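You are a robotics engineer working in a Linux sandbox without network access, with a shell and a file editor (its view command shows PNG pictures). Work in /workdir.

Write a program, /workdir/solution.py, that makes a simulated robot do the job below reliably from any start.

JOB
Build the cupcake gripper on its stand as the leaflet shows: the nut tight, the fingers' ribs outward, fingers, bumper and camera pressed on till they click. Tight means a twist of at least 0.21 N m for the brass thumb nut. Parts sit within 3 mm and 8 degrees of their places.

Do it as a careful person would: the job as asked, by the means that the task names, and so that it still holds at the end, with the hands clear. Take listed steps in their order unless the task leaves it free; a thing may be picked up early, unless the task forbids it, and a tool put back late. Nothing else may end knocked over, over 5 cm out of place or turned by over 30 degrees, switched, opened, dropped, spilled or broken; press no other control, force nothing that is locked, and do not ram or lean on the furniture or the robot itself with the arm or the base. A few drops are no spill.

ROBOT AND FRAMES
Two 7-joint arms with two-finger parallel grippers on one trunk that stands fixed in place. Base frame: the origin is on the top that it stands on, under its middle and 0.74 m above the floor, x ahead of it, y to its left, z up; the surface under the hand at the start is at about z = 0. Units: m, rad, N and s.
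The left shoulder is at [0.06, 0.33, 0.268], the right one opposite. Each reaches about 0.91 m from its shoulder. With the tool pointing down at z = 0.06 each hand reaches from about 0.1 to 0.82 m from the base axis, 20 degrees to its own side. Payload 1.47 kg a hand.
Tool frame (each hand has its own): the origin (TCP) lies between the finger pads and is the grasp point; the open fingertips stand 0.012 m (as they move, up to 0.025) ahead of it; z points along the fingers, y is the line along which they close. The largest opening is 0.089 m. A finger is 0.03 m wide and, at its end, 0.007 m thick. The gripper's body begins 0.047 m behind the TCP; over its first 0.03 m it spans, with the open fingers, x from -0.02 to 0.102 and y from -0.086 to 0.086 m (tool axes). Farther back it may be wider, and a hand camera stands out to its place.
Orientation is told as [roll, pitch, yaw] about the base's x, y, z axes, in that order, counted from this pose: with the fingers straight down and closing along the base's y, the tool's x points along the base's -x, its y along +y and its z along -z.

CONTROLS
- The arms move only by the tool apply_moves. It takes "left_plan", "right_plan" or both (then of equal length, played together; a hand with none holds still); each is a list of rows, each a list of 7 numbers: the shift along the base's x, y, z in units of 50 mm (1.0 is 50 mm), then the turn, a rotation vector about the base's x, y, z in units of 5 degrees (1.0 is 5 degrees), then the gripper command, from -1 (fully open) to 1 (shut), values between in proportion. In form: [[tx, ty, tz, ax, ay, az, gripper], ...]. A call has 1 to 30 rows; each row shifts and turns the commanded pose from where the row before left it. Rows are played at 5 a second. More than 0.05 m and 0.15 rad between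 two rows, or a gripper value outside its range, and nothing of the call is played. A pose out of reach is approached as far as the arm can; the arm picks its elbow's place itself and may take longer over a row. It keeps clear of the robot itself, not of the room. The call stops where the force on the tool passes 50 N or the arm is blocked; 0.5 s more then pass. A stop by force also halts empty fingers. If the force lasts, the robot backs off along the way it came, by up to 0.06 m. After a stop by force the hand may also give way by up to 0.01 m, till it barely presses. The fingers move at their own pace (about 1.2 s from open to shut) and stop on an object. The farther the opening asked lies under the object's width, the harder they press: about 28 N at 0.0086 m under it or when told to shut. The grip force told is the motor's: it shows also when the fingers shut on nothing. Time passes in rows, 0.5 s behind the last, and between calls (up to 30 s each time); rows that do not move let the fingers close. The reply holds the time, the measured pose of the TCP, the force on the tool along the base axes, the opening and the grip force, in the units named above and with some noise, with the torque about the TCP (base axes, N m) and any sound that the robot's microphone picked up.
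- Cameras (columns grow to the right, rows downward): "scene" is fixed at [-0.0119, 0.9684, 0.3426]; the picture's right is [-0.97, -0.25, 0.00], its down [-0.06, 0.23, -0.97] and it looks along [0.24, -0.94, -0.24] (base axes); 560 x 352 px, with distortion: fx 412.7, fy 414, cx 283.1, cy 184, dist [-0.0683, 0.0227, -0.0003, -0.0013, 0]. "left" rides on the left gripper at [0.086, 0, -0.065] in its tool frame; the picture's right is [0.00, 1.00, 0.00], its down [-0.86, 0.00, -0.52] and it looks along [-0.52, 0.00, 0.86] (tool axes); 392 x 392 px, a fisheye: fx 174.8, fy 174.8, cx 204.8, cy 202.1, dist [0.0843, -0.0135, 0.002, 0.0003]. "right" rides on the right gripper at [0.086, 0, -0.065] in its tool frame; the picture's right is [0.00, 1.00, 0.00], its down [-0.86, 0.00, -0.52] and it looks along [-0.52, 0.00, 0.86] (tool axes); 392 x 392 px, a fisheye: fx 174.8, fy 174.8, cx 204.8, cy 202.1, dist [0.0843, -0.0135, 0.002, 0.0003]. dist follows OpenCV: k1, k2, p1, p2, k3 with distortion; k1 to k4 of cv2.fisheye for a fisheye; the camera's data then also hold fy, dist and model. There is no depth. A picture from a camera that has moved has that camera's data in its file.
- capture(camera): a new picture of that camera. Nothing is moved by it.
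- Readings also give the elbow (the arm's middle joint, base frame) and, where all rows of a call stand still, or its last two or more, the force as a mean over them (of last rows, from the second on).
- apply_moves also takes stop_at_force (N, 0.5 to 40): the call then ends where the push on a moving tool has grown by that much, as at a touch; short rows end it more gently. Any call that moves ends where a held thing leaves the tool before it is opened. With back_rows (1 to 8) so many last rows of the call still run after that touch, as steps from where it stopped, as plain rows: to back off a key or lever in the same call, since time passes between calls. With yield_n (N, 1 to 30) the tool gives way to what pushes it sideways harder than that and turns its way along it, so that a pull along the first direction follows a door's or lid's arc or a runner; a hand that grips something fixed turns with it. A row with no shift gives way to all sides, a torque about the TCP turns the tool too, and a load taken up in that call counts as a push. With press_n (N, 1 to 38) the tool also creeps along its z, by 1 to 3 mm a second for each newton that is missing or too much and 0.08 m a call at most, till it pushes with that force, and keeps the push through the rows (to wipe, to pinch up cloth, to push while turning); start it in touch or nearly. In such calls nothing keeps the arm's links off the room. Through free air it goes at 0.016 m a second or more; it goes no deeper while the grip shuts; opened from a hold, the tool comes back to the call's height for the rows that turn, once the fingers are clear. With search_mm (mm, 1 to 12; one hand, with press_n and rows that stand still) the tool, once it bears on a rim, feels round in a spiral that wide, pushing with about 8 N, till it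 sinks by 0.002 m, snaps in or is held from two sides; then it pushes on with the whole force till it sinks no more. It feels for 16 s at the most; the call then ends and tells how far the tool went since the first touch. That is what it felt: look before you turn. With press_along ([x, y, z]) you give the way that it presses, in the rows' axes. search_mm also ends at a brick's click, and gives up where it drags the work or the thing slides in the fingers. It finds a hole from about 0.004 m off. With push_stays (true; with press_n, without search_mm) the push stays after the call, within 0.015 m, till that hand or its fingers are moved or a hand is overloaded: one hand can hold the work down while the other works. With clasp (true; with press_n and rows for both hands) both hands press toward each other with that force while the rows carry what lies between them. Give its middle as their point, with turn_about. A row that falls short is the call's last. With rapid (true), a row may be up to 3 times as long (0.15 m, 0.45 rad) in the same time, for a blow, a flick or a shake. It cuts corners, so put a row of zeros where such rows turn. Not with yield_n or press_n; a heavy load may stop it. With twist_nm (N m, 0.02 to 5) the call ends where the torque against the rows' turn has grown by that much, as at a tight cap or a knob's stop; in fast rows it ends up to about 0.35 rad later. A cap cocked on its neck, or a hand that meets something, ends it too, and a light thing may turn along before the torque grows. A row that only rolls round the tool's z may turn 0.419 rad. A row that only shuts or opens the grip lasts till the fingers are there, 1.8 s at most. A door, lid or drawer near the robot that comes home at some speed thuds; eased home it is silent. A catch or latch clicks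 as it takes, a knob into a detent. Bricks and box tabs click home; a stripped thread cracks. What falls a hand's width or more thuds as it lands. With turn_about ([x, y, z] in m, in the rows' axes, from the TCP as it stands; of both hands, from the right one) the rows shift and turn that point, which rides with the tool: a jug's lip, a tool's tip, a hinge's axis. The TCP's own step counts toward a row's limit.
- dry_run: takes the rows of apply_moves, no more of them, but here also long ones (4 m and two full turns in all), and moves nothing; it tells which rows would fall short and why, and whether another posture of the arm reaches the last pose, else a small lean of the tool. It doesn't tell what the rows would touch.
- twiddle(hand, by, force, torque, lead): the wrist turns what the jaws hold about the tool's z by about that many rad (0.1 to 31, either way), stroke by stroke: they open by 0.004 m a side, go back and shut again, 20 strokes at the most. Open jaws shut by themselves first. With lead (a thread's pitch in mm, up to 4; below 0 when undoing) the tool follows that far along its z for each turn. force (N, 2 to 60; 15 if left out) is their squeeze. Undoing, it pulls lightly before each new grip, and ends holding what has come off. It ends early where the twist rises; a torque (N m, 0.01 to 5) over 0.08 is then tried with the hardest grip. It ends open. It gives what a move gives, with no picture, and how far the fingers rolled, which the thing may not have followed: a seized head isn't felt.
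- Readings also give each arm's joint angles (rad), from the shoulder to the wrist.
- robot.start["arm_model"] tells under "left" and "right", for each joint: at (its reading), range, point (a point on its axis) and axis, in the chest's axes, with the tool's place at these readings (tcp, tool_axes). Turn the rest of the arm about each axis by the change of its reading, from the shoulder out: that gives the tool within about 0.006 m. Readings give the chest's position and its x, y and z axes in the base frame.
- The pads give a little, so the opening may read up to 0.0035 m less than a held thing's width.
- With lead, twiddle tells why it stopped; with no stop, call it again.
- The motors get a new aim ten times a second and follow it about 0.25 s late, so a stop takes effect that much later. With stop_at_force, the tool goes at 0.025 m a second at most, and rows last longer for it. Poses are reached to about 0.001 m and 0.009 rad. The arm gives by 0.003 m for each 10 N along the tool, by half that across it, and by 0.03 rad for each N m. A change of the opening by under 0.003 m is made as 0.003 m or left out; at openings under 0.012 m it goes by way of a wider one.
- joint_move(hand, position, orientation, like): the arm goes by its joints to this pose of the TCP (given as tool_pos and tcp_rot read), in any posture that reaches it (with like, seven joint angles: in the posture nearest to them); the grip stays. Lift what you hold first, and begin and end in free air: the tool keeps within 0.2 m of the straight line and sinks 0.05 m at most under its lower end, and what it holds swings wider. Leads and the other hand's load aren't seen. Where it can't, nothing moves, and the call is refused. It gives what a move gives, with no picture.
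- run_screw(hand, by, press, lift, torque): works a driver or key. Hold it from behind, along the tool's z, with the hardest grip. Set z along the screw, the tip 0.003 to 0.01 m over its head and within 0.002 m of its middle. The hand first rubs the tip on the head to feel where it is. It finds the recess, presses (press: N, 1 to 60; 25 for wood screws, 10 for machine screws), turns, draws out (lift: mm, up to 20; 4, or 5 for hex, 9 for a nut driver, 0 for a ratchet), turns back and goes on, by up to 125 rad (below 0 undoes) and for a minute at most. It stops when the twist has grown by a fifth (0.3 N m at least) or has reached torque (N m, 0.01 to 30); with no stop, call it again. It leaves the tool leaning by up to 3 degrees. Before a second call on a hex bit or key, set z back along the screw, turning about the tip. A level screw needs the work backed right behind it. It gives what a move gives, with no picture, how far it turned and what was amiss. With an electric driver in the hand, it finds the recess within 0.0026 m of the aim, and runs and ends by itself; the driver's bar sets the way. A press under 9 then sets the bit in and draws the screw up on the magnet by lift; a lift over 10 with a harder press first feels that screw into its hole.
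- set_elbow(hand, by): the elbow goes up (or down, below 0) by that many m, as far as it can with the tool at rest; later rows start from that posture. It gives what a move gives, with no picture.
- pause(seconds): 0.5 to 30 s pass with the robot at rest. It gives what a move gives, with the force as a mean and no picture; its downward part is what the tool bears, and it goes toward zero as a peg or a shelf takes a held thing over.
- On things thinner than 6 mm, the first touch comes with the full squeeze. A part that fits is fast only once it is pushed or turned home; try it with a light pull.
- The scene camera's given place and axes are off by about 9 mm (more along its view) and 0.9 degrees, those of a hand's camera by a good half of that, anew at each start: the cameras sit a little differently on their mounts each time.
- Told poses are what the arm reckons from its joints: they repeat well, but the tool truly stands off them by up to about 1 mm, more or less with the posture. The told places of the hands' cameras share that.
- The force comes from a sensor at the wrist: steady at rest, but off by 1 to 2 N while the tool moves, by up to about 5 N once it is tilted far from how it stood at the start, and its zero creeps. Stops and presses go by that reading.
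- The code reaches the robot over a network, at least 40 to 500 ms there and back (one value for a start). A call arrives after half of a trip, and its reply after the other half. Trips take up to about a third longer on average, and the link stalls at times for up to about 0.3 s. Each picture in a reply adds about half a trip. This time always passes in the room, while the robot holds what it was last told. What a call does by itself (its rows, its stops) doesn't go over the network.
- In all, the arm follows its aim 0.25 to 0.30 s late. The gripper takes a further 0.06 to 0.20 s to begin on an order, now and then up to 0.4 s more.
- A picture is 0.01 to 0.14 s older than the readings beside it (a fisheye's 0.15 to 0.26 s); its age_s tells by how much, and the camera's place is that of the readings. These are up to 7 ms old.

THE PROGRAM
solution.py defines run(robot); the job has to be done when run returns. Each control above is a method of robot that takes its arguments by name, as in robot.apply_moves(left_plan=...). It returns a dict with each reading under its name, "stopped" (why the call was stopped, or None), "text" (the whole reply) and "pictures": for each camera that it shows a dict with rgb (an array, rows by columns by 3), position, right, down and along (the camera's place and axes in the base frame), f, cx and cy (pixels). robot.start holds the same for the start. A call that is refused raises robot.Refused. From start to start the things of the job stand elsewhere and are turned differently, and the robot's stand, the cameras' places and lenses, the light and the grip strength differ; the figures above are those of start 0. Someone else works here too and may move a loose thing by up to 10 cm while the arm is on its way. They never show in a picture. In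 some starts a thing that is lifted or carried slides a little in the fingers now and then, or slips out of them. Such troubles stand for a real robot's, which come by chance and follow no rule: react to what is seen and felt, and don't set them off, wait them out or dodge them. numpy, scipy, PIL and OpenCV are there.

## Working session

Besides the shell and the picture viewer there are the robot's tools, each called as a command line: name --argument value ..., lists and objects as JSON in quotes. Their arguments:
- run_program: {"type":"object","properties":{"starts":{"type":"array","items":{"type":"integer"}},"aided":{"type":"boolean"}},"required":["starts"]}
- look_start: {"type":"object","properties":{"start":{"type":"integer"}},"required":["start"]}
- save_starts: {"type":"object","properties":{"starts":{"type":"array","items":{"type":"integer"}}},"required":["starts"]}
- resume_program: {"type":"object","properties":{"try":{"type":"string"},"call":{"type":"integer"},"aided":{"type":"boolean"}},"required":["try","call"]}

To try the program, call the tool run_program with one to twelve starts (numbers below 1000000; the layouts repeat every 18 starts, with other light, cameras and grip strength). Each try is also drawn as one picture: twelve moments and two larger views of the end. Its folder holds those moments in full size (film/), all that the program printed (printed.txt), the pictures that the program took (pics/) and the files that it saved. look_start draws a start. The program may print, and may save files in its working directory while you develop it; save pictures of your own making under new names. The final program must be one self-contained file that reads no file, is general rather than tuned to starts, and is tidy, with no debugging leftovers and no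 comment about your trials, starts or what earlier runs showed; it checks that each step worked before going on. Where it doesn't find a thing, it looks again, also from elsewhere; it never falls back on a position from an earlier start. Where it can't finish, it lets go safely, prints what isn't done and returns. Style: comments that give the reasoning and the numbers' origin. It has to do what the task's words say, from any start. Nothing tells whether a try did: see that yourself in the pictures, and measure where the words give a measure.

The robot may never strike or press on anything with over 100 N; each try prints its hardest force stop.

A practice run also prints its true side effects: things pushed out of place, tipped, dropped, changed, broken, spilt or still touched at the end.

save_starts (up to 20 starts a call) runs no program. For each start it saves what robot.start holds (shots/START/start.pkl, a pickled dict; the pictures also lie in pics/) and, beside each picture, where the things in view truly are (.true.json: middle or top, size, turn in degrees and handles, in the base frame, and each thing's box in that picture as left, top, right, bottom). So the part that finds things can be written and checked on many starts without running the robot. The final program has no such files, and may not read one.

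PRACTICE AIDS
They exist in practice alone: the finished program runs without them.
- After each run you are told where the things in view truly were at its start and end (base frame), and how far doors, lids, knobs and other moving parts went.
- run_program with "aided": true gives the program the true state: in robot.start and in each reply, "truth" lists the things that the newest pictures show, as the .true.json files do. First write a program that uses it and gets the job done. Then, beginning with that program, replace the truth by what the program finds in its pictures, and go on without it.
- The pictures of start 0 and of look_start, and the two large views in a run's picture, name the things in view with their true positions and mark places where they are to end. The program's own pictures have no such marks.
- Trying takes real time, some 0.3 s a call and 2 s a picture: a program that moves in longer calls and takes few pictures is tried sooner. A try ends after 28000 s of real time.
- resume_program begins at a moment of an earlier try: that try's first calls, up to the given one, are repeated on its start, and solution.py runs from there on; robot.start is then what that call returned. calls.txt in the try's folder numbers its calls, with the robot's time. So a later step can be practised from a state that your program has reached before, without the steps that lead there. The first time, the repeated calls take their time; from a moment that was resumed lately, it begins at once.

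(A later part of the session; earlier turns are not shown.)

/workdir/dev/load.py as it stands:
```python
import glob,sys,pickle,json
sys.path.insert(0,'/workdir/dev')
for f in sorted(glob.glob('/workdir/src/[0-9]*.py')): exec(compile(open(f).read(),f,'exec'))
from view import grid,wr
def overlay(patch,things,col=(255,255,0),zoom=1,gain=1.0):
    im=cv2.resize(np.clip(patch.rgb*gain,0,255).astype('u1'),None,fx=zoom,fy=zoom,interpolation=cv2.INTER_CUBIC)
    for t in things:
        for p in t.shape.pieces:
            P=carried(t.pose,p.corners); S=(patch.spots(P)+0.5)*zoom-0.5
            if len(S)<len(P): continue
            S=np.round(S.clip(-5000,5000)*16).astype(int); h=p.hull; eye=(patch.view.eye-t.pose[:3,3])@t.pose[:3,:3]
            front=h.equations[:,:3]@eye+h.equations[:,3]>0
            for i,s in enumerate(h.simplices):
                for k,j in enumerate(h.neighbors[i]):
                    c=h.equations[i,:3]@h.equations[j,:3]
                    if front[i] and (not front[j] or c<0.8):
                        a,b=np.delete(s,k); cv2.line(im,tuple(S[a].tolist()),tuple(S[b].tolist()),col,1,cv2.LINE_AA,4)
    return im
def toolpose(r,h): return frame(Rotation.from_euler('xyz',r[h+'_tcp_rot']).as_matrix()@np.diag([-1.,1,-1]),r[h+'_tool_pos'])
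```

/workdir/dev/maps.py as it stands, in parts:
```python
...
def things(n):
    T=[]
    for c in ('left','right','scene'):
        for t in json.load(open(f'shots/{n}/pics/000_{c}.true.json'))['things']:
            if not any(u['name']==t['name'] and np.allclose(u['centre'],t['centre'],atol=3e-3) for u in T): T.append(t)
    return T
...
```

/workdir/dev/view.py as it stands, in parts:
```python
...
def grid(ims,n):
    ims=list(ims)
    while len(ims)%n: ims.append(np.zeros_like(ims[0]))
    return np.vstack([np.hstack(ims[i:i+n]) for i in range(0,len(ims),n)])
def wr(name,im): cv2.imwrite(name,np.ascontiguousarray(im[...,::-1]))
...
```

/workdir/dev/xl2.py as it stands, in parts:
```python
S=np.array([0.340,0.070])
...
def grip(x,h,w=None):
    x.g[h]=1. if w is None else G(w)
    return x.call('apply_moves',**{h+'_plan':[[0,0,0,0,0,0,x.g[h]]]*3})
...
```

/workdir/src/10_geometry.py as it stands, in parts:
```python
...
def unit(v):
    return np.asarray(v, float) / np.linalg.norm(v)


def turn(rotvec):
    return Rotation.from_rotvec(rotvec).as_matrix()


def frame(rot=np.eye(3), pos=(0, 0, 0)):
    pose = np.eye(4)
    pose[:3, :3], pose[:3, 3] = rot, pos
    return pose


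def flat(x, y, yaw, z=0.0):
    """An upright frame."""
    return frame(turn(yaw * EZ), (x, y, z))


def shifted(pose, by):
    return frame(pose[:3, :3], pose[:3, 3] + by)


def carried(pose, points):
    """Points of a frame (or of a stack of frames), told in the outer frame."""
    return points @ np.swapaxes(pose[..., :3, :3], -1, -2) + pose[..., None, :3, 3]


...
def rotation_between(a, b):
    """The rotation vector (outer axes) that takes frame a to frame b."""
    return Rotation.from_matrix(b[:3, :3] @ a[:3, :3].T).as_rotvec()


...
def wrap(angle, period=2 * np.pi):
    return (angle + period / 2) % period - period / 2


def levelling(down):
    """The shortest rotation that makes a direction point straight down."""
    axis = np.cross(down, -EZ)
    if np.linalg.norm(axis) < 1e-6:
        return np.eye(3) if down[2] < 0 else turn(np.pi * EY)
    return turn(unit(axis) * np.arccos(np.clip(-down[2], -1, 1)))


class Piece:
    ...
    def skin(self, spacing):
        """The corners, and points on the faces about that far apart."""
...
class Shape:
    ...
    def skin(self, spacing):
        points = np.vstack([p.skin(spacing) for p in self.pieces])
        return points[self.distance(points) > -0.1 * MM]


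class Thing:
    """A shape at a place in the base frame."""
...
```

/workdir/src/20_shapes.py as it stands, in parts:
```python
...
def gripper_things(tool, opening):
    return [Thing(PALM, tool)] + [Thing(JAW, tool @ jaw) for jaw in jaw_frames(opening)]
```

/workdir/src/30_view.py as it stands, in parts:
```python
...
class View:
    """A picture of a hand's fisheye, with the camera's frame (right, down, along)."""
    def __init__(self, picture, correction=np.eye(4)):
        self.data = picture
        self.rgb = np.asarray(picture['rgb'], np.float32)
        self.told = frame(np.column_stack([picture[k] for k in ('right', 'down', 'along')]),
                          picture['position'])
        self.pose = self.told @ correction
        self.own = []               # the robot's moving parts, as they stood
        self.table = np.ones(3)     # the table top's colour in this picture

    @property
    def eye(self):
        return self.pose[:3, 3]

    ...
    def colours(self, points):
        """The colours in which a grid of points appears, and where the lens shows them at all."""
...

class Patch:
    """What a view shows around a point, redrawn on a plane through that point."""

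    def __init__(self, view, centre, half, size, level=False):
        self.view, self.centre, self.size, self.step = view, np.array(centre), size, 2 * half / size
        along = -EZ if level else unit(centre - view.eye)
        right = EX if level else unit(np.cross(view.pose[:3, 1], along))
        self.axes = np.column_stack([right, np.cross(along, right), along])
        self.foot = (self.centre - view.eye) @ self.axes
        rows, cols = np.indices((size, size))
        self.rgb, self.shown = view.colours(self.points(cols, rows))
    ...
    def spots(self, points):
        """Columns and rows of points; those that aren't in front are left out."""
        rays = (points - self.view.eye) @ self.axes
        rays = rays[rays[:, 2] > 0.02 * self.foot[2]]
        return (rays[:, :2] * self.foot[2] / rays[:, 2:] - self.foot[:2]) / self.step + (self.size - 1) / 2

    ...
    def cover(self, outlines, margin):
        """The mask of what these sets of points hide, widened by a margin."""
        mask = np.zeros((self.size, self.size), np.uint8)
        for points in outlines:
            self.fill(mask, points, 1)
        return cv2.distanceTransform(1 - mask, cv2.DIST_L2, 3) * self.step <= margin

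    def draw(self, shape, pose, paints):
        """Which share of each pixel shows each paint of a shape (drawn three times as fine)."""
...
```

View /workdir/tmp/a.png

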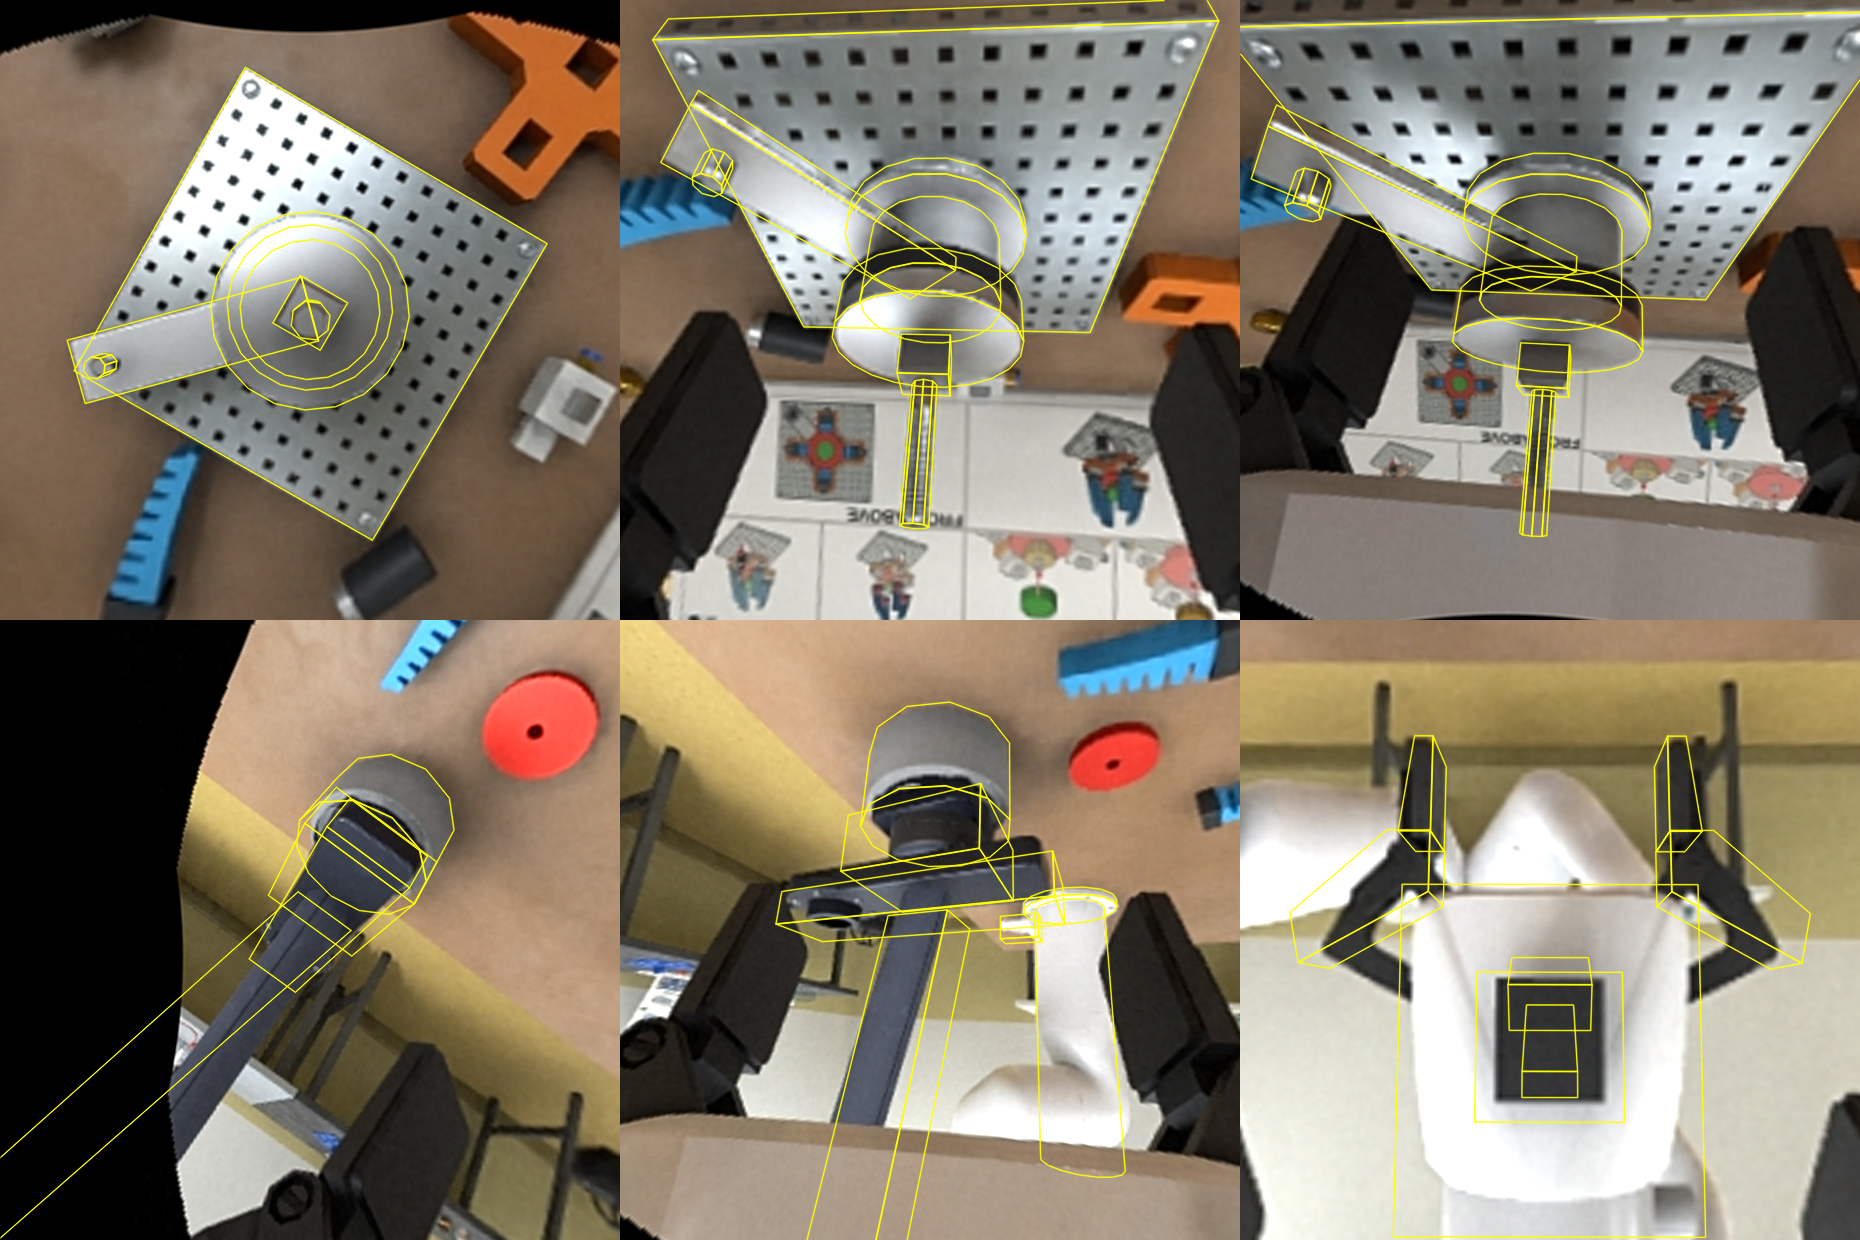

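```bash
cd /workdir && sed -i 's|^HOLE_PITCH = .*|HOLE_PITCH = 152 / 12 * MM  # the stand'"'"'s 152 mm plate has 12 x 12 holes|' src/20_shapes.py && python3 - <<'E'
s=open('src/30_view.py').read()
s=s.replace("""        self.table = np.ones(3)     # the table top's colour in this picture
""","""        self.table = self.table_colour()
""")
s=s.replace("""

class Patch:""","""
    def table_colour(self):
        \"\"\"The brown of the table top. All colours are judged against it, which takes
        out the light and the camera's cast.\"\"\"
        spread = np.linspace(-1.2, 1.2, 50) * max(self.eye[2], 0.2)
        ground = np.stack([*np.meshgrid(spread, spread), np.zeros((50, 50))], -1) + self.eye * (1, 1, 0)
        rgb, shown = self.colours(ground)
        red, green, blue = rgb.transpose(2, 0, 1)
        brown = shown & (green > 45) & (abs(red - 1.27 * green) < 0.17 * green) \\
            & (abs(blue - 0.76 * green) < 0.13 * green)
        return np.median(rgb[brown if brown.sum() > 30 else shown], axis=0) + 1e-3


class Patch:""")
s+='''
    def evidence(self, paint):
        """How surely each pixel shows a paint, from 0 to 1."""
        rgb = self.rgb / self.view.table
        light = rgb.mean(-1)
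        tint = (rgb[..., 0] - rgb[..., 1] + 1j * (rgb[..., 2] - rgb[..., 1])) / (light + 0.02)
        share = tint / TINTS[paint]      # 0 on the table, 1 on the paint
        hue = ramp(abs(np.angle(share)), *(HUE_LIMITS.get(paint, (28, 18)) * np.array(DEG)))
        sure = ramp(share.real, 0.25, 0.7) * hue
        if paint in ('white', 'metal', 'black'):
            sure *= ramp(share.real, 2.0, 1.5)      # beyond grey, that hue is the fingers' blue
        if paint == 'black':
            # Near black the hue is noise; no shadow on the table is as dark as 0.4.
            return np.maximum(sure * ramp(light, 0.95, 0.7), ramp(light, 0.45, 0.3) * ramp(share.real, 2.6, 1.8))
        return sure * (ramp(light, 0.55, 0.8) if paint in ('white', 'wood') else ramp(light, 0.15, 0.3))


# Each paint's tint: red less green and (imaginary) blue less green, over the mean
# of the three, with the table's colour taken as 1, 1, 1.
TINTS = {'orange': 0.49 - 0.43j, 'red': 1.1 + 0.02j, 'green': -0.79 - 0.51j, 'blue': -0.57 + 0.62j,
         'brass': 0.06 - 0.62j, 'wood': 0.05 - 0.17j, 'white': -0.17 + 0.22j, 'metal': -0.17 + 0.22j,
         'black': -0.15 + 0.17j}
HUE_LIMITS = {'white': (50, 35), 'metal': (50, 35), 'black': (60, 40), 'wood': (40, 25),
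              'green': (45, 30), 'blue': (45, 30)}      # degrees; wider where no other paint is near


def ramp(value, none, full):
    return np.clip((value - none) / (full - none), 0, 1).astype(np.float32)
'''
open('src/30_view.py','w').write(s)
E
cat > /tmp/z.py <<'E'
exec(open('dev/load.py').read())
ims=[]
cols={'orange':(255,130,0),'red':(255,0,0),'green':(0,255,0),'blue':(0,100,255),'brass':(255,255,0),'wood':(120,80,40),'white':(255,255,255),'black':(255,0,255)}
for n,c in ((3,'left'),(12,'left'),(17,'left'),(7,'left'),(9,'right'),(15,'left')):
    s=pickle.load(open(f'shots/{n}/start.pkl','rb')); v=View(s['pictures'][c]); print(v.table)
    P=Patch(v,np.array([v.eye[0]+0.08,v.eye[1],0.012]),0.4,480,level=True)
    ims.append(P.rgb.clip(0,255).astype('u1')); ims.append(np.clip(sum(P.evidence(k)[...,None]*np.array(c) for k,c in cols.items()),0,255).astype('u1'))
wr('tmp/a.png',grid(ims,4))
E
python3 /tmp/z.py
```

```text
[119.45599  105.646706  86.16488 ]
[144.9238   119.5373    96.766525]
[125.886734  94.339645  64.68507 ]
[153.14531 127.1503  100.71351]
[123.06286 101.93029  80.2064 ]
[102.10551   81.14495   60.338783]
```

View /workdir/tmp/a.png

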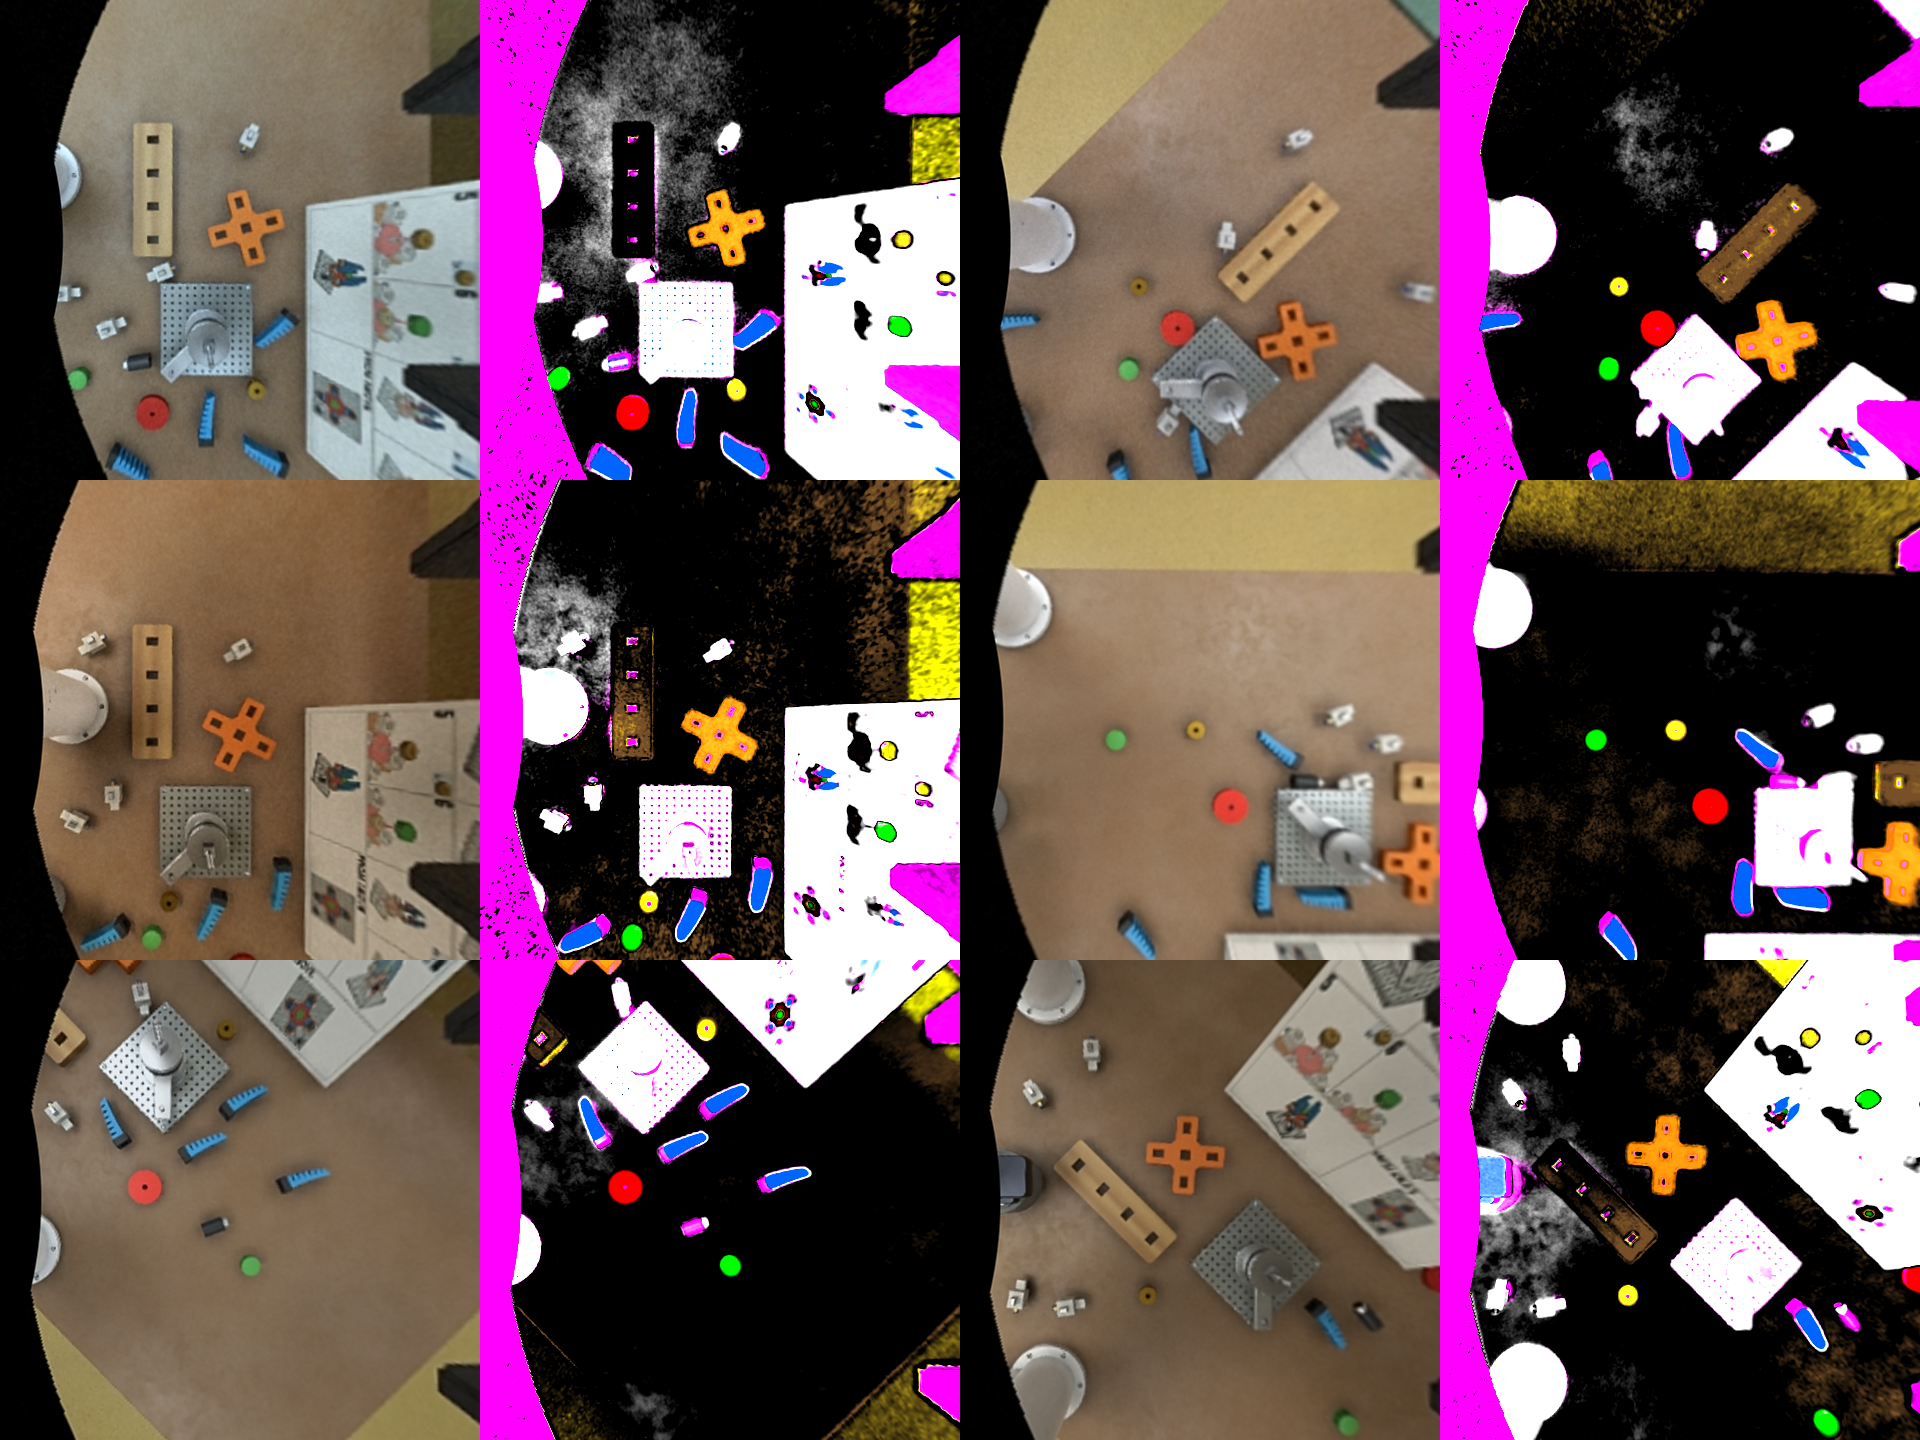

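```bash
cd /workdir && python3 - <<'E'
s=open('src/30_view.py').read()
i=s.index('    def evidence(self, paint):'); 
s=s[:i]+'''    def evidence(self, paint):
        """How surely each pixel shows a paint, from 0 to 1."""
        rgb = self.rgb / self.view.table
        light = rgb.mean(-1)
        tint = (rgb[..., 0] - rgb[..., 1] + 1j * (rgb[..., 2] - rgb[..., 1])) / (light + 0.02)
        if paint in TINTS:
            share = tint / TINTS[paint][0]      # 0 on the table, 1 on the paint
            off_hue = abs(np.angle(share)) / DEG - TINTS[paint][1]
            return ramp(share.real, 0.25, 0.75) * ramp(off_hue, 6, -6) * ramp(light, 0.15, 0.3)
        # Glare greys the table too, by up to half: grey counts from the table's own nearby.
        share = tint / GREY
        bare = self.shown & (abs(share - 0.2) < 0.45) & (light > 0.6)
        reach = 0.015 / self.step
        glare = blurred(bare * share.real, reach) / (blurred(bare, reach) + 0.02)
        grey = ramp((share.real - glare) / (1 - glare), 0.3, 0.75) * ramp(abs(np.angle(share)) / DEG, 55, 40)
        grey *= ramp(share.real, 2.1, 1.6)      # farther that way lies the fingers' blue
        if paint == 'black':
            # Near black the hue is noise; no shadow on the table is as dark as 0.4.
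            dark = ramp(light, 0.45, 0.3) * ramp(share.real, 2.6, 1.8)
            return np.maximum(grey * ramp(light, 0.95, 0.7), dark)
        return grey * (ramp(light, 0.5, 0.75) if paint == 'white' else ramp(light, 0.15, 0.3))


# A paint's tint is red less green and (imaginary) blue less green, over the mean of the
# three, with the table's colour as 1, 1, 1. With it, the degrees that its hue may stray.
TINTS = {'orange': (0.49 - 0.43j, 23), 'red': (1.1 + 0.02j, 22), 'green': (-0.79 - 0.51j, 35),
         'blue': (-0.57 + 0.62j, 35), 'brass': (0.06 - 0.62j, 23)}
GREY = -0.165 + 0.21j


def ramp(value, none, full):
    return np.clip((value - none) / (full - none), 0, 1).astype(np.float32)


def blurred(image, sigma):
    return cv2.GaussianBlur(image.astype(np.float32), (0, 0), sigma).reshape(image.shape)
'''
open('src/30_view.py','w').write(s)
E
cat > src/25_kinds.py <<'E'


class Pinch:
    """A way to take a part: the line that the jaws close along, a point on it between the
    pads, the width, and the half sizes of the patch of the part that the pads may bear on."""

    def __init__(self, axis, point, width, patch, reads=None, worth=1.0):
        self.axis, self.point, self.width = unit(axis), np.array(point) * MM, width * MM
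        self.reads = (reads or width) * MM      # the opening that is told while it is held
        self.worth = worth
        across = unit(np.cross(self.axis, EZ)) if abs(self.axis[2]) < 0.9 else EX
        grid = np.array(list(itertools.product(np.linspace(-1, 1, 9), repeat=2))) * patch * MM
        self.patch = grid @ np.array([across, np.cross(across, self.axis)])


def round_pinches(height, width, half_length, reads=None):
    """Across a round part, every 15 degrees."""
    return [Pinch(turn(a * EZ) @ EY, (0, 0, height), width, (0.5, half_length), reads)
            for a in np.arange(0, 180, 15) * DEG]


class Kind:
    """A kind of part. Its rests are the frames in which it can lie on a level top, the
    upright one first; `laid_out` is a direction of it that points down when it is laid out."""

    def __init__(self, name, count, shape, paints, period, laid_out, pinches):
        self.name, self.count, self.shape, self.paints = name, count, shape, paints
        self.period, self.pinches = period, pinches      # it looks the same turned by period; 0: round
        self.skin = shape.skin(5 * MM)
        weights = [p.hull.volume for p in shape.pieces]
        self.mass_centre = np.average([p.middle for p in shape.pieces], axis=0, weights=weights)
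        self.rests = self.stable_frames()
        self.usual = self.rest_of(frame(levelling(unit(laid_out))))

    def stable_frames(self):
        """A face of the hull is a rest where the centre of mass stands over it."""
        hull, downs = ConvexHull(self.shape.corners), [-EZ]
        symmetric = len({p.paint for p in self.shape.pieces}) == 1
        for plane in hull.equations:
            down = plane[:3]
            foot = self.mass_centre - down * (down @ self.mass_centre + plane[3])
            if (hull.equations @ [*foot, 1]).max() > 1e-6:
                continue
            if self.period == 0:
                down = np.array([np.hypot(down[0], down[1]), 0, down[2]])
            if self.shape.corners[:, 2].max() < self.shape.radius / 2 or symmetric and down[2] > 0.9:
                continue        # it is too flat to stay on edge, or looks the same upside down
            if max(down @ d for d in downs) < 0.98:
                downs.append(down)
        rots = [levelling(d) for d in downs]
        return [frame(r, (0, 0, -(self.shape.corners @ r[2]).min())) for r in rots]

    def rest_of(self, pose):
        downs = np.array([r[2, :3] for r in self.rests])
        if self.period == 0:
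            return int(np.argmin(abs(downs[:, 2] - pose[2, 2])))
        return int(np.argmax(downs @ pose[2, :3]))

    def lying(self, rest, spot, yaw, level=0.0):
        """Its frame in a rest, with its middle over a spot."""
        pose = flat(0, 0, yaw, level) @ self.rests[rest]
        return shifted(pose, [*(spot[:2] - carried(pose, self.shape.middle)[0, :2]), 0])


KINDS = {k.name: k for k in (
    # Across a diagonal the pads wedge into the corners between the hub's arms and centre it.
    Kind('hub', 1, HUB, ['orange'], 90 * DEG, -EZ,
         [Pinch((s, 1, 0), (0, 0, 7.5), 78, (15, 7.5)) for s in (1, -1)]
         + [Pinch(turn(a * EZ) @ EY, turn(a * EZ) @ (46, 0, 7.5), 34, (15, 7.5), worth=0.6)
            for a in np.arange(4) * 90 * DEG]),
    Kind('mount', 4, MOUNT, ['white'], 360 * DEG, -EZ,
         [Pinch(EY, (0, 0, 21), 23.5, (13, 8)), Pinch(EX, (0, 0, 34), 12, (4, 3.5), worth=0.4),
          Pinch(EX, (-2.75, 0, 18.5), 50.5, (4, 4), worth=0.5), Pinch(EZ, (0, 0, 19), 38, (6, 4), worth=0.6)]),
    Kind('disc', 1, DISC, ['red'], 0, -EZ, round_pinches(4.5, 56, 4.5)),
    Kind('nut', 1, NUT, ['brass'], 0, -EZ,
         round_pinches(8, 29.2, 8) + [Pinch(EZ, (0, 0, 8), 16, (9, 9), worth=0.7)]),
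    Kind('bumper', 1, BUMPER, ['green'], 0, -EZ,
         round_pinches(8.5, 32, 8.5) + [Pinch(EZ, (0, 0, 8.5), 17, (10, 10), worth=0.7)]),
    # The fingers' rubber gives by 6 mm in the grip.
    Kind('finger', 4, FINGER, ['blue', 'black'], 360 * DEG, EY,
         [Pinch(EY, (-2, 0, 42), 20, (8, 18), reads=14), Pinch(EX, (0, 0, 7), 24, (12, 6), reads=18),
          Pinch((1, 0, 0.12), (-0.5, 0, 34), 18, (10, 12), reads=12.5, worth=0.5)]),
    Kind('camera', 1, CAMERA, ['black'], 0, EX,
         round_pinches(18.5, 24, 18) + [Pinch(EZ, (0, 0, 21.5), 43, (6, 6), worth=0.5)]))}


class Part(Thing):
    """A part of the job, as far as it is known."""

    def __init__(self, kind, pose, seen_from):
        super().__init__(kind.shape, pose)
        self.kind, self.seen_from = kind, seen_from      # how far off the camera was
        self.fitted = False
E
cat > src/35_fit.py <<'E'


# --------------------------------------------------------------------------
# Finding a shape's pose: draw it, and move it till it covers its paint in the pictures
# --------------------------------------------------------------------------

GREYS = ('white', 'metal', 'black')


def outlines(things, wanted=lambda piece, points: True):
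    """The things' pieces as sets of points that are dense enough to be cut off at the lens."""
    found = []
    for thing in things:
        for piece in thing.shape.pieces:
            if not hasattr(piece, 'dots'):
                piece.dots = piece.skin(max(0.015, np.ptp(piece.corners, axis=0).max() / 12))
            points = carried(thing.pose, piece.dots)
            if wanted(piece, points):
                found.append(points)
    return found


class Sight:
    """One picture's evidence for some paints around a place. Pixels don't count where another
    thing could hide the shape (it reaches above `level`) or be taken for it."""

    def __init__(self, view, centre, half, paints, others, level=0.0, size=None):
        pixel = np.linalg.norm(centre - view.eye) / view.data['f']
        self.patch = Patch(view, centre, half, size or int(np.clip(2.4 * half / pixel, 48, 128)))
        self.paints, self.softness = paints, 0.9 * pixel / self.patch.step
        self.evidence = np.dstack([self.patch.evidence(p) for p in paints])
        free = self.patch.shown & ~self.patch.cover(outlines(view.own), 2 * MM + 2 * pixel)

        def disturbs(paint):
            return lambda piece, points: (points[:, 2].max() > level + 3 * MM or piece.paint == paint
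                                          or paint in GREYS and piece.paint in GREYS)
        self.weight = np.dstack([free & ~self.patch.cover(outlines(others, disturbs(p)), 0.5 * MM + 1.5 * pixel)
                                 for p in paints]).astype(np.float32)

    def drawn(self, shape, pose):
        return blurred(self.patch.draw(shape, pose, self.paints), self.softness)

    def misfit(self, shape, pose):
        return self.weight * (self.drawn(shape, pose) - self.evidence)

    def agreement(self, shape, pose):
        """How well the shape covers its paint (1 at best), and which share of it can be seen."""
        drawn = self.drawn(shape, pose)
        near = self.weight * (blurred(drawn.max(-1), 3 * MM / self.patch.step) > 0.05)[..., None]
        both = (near * drawn * self.evidence).sum()
        return (2 * both / ((near * (drawn ** 2 + self.evidence ** 2)).sum() + 1e-6),
                (self.weight * drawn).sum() / (drawn.sum() + 1e-6))

    def best_shift(self, shape, pose):
        """The pose moved over the table to where it covers most paint, and what it gains."""
        reach = self.patch.size // 4
        gain = np.pad(self.weight * (2 * self.evidence - 1), ((reach, reach), (reach, reach), (0, 0)))
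        scores = cv2.matchTemplate(gain, self.patch.draw(shape, pose, self.paints), cv2.TM_CCORR)
        row, col = np.unravel_index(scores.argmax(), scores.shape)
        middle, eye = carried(pose, shape.middle), self.patch.view.eye
        ray = self.patch.points(*(self.patch.spots(middle)[0] + (col - reach, row - reach))) - eye
        return shifted(pose, eye + ray * (middle[0, 2] - eye[2]) / ray[2] - middle[0]), scores.max()


ON_TABLE = np.eye(6)[[0, 1, 5]]     # freedoms as (shift, turn): along x and y, about z


def refine(sights, shape, pose, freedoms=ON_TABLE):
    """Gauss-Newton steps on the misfit, first widely blurred. Gives the pose and its cost."""
    step = 0.7 * max(s.patch.step for s in sights)
    scaled = freedoms * step * np.repeat([1, 1.5 / shape.radius], 3)

    def moved(start, amounts):
        twist, middle = amounts @ scaled, carried(start, shape.middle)[0]
        return frame(turn(twist[3:]), middle + twist[:3]) @ shifted(start, -middle)

    def misfit(at, blur):
        return np.concatenate([blurred(s.misfit(shape, at), blur).ravel() for s in sights])

    for blur in (2.5, 0.7):
        error = misfit(pose, blur)
        for _ in range(8):
            slopes = np.array([misfit(moved(pose, a), blur) - misfit(moved(pose, -a), blur)
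                               for a in np.eye(len(scaled))]) / 2
            normal = slopes @ slopes.T
            amounts = -np.linalg.solve(normal + (0.003 * normal.max() + 1e-6) * np.eye(len(scaled)), slopes @ error)
            trial = moved(pose, amounts.clip(-5, 5))
            trial_error = misfit(trial, blur)
            if trial_error @ trial_error >= error @ error:
                break
            pose, error = trial, trial_error
            if abs(amounts).max() < 0.08:
                break
    return pose, float(error @ error)


def freedoms_of(kind, pose):
    return ON_TABLE[:2] if kind.period == 0 and abs(pose[2, 2]) > 0.9 else ON_TABLE


def identify(sights, kind, spot, rests, level=0.0):
    """The best pose of a part near a spot, over the given rests and all turns, and its cost."""
    trials = []
    for rest in rests:
        on_end = abs(kind.rests[rest][2, 2]) > 0.9
        period = kind.period if on_end and kind.period < 6 else 360 * DEG
        for yaw in np.arange(0, max(period, 0.01), 15 * DEG):
            pose, gain = sights[0].best_shift(kind.shape, kind.lying(rest, spot, yaw, level))
            trials.append((-gain, rest, yaw, pose))
    chosen = []
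    for _, rest, yaw, pose in sorted(trials, key=lambda t: t[0]):
        rivals = [y for r, y, _ in chosen if r == rest]
        if len(rivals) < (3 if len(rests) < 3 else 2) and all(abs(wrap(yaw - y)) > 50 * DEG for y in rivals):
            chosen.append((rest, yaw, pose))
    return min((refine(sights, kind.shape, pose, freedoms_of(kind, pose)) for _, _, pose in chosen),
               key=lambda result: result[1])
E
cat >> dev/load.py <<'E'
def truepose(t):
    k=[k for n,k in KINDS.items() if t['name'].endswith(n) or (n=='hub' and 'hub' in t['name'])][0]; c=np.array(t['centre']); a=t['yaw']*DEG
    if k.name=='finger' and t['tilt']>45:
        A=np.array([np.cos(a),np.sin(a),0]); B=np.cross(EZ,A); R=np.c_[A,EZ,-B]; return k,frame(R,c+0.0025*A+0.039*B+[0,0,0.001])
    if k.name=='camera' and t['tilt']>45:
        A=np.array([np.cos(a),np.sin(a),0]); return k,frame(np.c_[-EZ,np.cross(EZ,A),A],c-0.0215*A)
    P=flat(c[0],c[1],a,t['foot_top_z'][0])
    if k.name=='mount': P=P@frame(pos=(0.003,0,0))
    if k.name=='finger': P=P@frame(pos=(0.0025,0,0))
    return k,P
E
cat > /tmp/z.py <<'E'
exec(open('dev/load.py').read())
import time
from maps import things
for k in KINDS.values(): print(k.name,k.usual,[np.round(-r[2,:3],2).tolist() for r in k.rests],len(k.skin))
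c=pickle.load(open('tmp/cal_left0.pkl','rb')); C=frame(turn(c[8:11]),c[5:8])
L=pickle.load(open('runs/003_start0/log.pkl','rb'))[:15]+pickle.load(open('runs/004_start0/log.pkl','rb'))[:6]
st=Thing(STAND,flat(c[0],c[1],c[3]-135*DEG)); ims=[]
parts=[Part(*truepose(t),0) for t in things(0) if 'leaf' not in t['name'] and 'board' not in t['name']]
fixed=[st,Thing(BOARD,flat(0.25,0.305,np.pi/2)),Thing(LEAFLET,flat(0.512,0.083,0)),Thing(MAST,np.eye(4))]
for tag,p,r in L:
    v=View(p,C); v.own=gripper_things(toolpose(r,'left'),r['left_width'])
    for P in parts:
        d=np.linalg.norm(P.middle-v.eye)
        if d>0.24 or np.linalg.norm((P.middle-v.eye)[:2])>0.8*v.eye[2]: continue
        t=time.time(); S=Sight(v,P.middle+[0.003,0.003,0],P.shape.radius+0.018,P.kind.paints,fixed+[q for q in parts if q is not P])
        if S.agreement(P.shape,P.pose)[1]<0.5: continue
        pose,cost=identify([S],P.kind,P.middle+[0.003,0.003,0],range(len(P.kind.rests)))
        e=carried(pose,P.shape.middle)[0]-P.middle
        print(P.kind.name,round(d,2),'rest',P.kind.rest_of(pose),'err',(e*1000).round(1),'rot',(rotation_between(P.pose,pose)/DEG).round(1),np.round(S.agreement(P.shape,pose),2),round(time.time()-t,2))
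        ims.append(overlay(Patch(v,P.middle,P.shape.radius+0.012,230),[Thing(P.shape,pose)],gain=1.3))
        ims.append(cv2.resize((np.dstack([S.evidence[...,0],S.evidence[...,-1],S.weight[...,0]*0.4])*255).astype('u1'),(230,230)))
wr('tmp/a.png',grid(ims[:56],8))
E
python3 /tmp/z.py
```

```text
hub 0 [[-0.0, -0.0, -1.0]] 1118
mount 0 [[-0.0, -0.0, -1.0], [0.72, -0.52, -0.45], [0.63, 0.27, 0.73], [-0.61, -0.3, 0.73], [0.63, -0.27, 0.73], [-0.61, 0.3, 0.73], [0.72, 0.52, -0.45], [0.0, 1.0, -0.0], [-1.0, -0.0, -0.0], [1.0, -0.0, -0.0], [0.65, -0.0, 0.76], [0.0, -1.0, -0.0], [-0.65, -0.0, 0.76], [0.0, -0.0, 1.0], [-0.56, -0.0, -0.83], [0.8, -0.0, -0.6]] 226
disc 0 [[-0.0, -0.0, -1.0]] 290
nut 0 [[-0.0, -0.0, -1.0], [1.0, -0.0, -0.0]] 130
bumper 0 [[-0.0, -0.0, -1.0], [1.0, -0.0, -0.0]] 138
finger 3 [[-0.0, -0.0, -1.0], [-1.0, 0.0, -0.05], [0.0, -1.0, 0.03], [-0.0, 1.0, 0.03], [0.98, -0.0, 0.2]] 381
camera 1 [[-0.0, -0.0, -1.0], [1.0, -0.0, -0.0], [0.0, -0.0, 1.0]] 228
mount 0.23 rest 0 err [-0.9 -0.9 -0. ] rot [ 0.   0.  -1.2] [0.98 1.  ] 0.6
camera 0.24 rest 1 err [1.8 6.7 0. ] rot [   0.     0.  -177.3] [0.98 1.  ] 0.04
finger 0.24 rest 2 err [ 1.5 -0.7 -0.8] rot [-1.7 -0.6 -0.3] [0.93 0.99] 0.39
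mount 0.23 rest 0 err [-0.6  0.1 -0. ] rot [ 0.   0.  -1.1] [0.98 1.  ] 0.57
mount 0.24 rest 1 err [-1.8 -1.4  1.2] rot [-39.5  50.2  30.8] [0.93 1.  ] 0.59
mount 0.24 rest 0 err [-1.5 -1.  -0. ] rot [0.  0.  0.3] [0.98 1.  ] 0.57
camera 0.23 rest 1 err [0.9 7.1 0. ] rot [   0.    0. -177.] [0.98 1.  ] 0.04
finger 0.22 rest 2 err [ 1.4 -0.2 -0.8] rot [-1.7 -0.6  0.2] [0.94 0.79] 0.4
mount 0.24 rest 0 err [-1.  -0.6 -0. ] rot [ 0.   0.  -0.5] [0.98 0.98] 0.56
mount 0.24 rest 0 err [-1.3  0.7 -0. ] rot [0.  0.  1.4] [0.94 1.  ] 0.6
mount 0.14 rest 0 err [-0.1 -0.  -0. ] rot [ 0.   0.  -0.3] [0.98 1.  ] 0.85
mount 0.1 rest 0 err [ 0.2 -0.3  0. ] rot [0.  0.  1.4] [0.99 0.67] 0.87
mount 0.11 rest 0 err [0.4 0.6 0. ] rot [ 0.   0.  -0.2] [0.98 1.  ] 0.91
mount 0.13 rest 0 err [-0.1 -0.5 -0. ] rot [ 0.   0.  -0.4] [0.97 1.  ] 1.0
finger 0.12 rest 2 err [ 0.8  1.3 -0.8] rot [ 0.1 -1.8  0.6] [0.95 0.83] 0.49
mount 0.11 rest 0 err [ 0.1 -0.1  0. ] rot [ 0.   0.  -0.4] [0.98 1.  ] 0.88
mount 0.13 rest 0 err [-0.5 -0.   0. ] rot [ 0.  0. -1.] [0.98 1.  ] 0.84
hub 0.12 rest 0 err [-0.2 -0.8 -0. ] rot [ 0.   0.  -0.3] [0.94 1.  ] 0.03
bumper 0.23 rest 0 err [0.3 2.6 0. ] rot [  -0.   -0. -175.] [0.97 1.  ] 0.02
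camera 0.18 rest 1 err [0.3 0.5 0. ] rot [-0.   0.   2.6] [0.92 1.  ] 0.05
finger 0.2 rest 2 err [ 2.9  0.5 -0.8] rot [-1.7 -0.6 -0.5] [0.93 1.  ] 0.48
bumper 0.23 rest 0 err [-0.2  1.6  0. ] rot [  -0.   -0. -175.] [0.97 1.  ] 0.03
camera 0.19 rest 1 err [-0.4 -0.3  0. ] rot [-0.   0.   3.2] [0.91 1.  ] 0.05
finger 0.2 rest 2 err [ 2.1 -0.5 -0.8] rot [-1.7 -0.6 -0.7] [0.92 1.  ] 0.45
bumper 0.22 rest 0 err [-0.3  2.   0. ] rot [  -0.   -0. -175.] [0.97 1.  ] 0.03
camera 0.19 rest 1 err [-0.   0.2  0. ] rot [-0.   0.   3.1] [0.91 1.  ] 0.04
finger 0.2 rest 2 err [ 2.3 -0.3 -0.8] rot [-1.7 -0.6 -0.5] [0.93 0.99] 0.5
```

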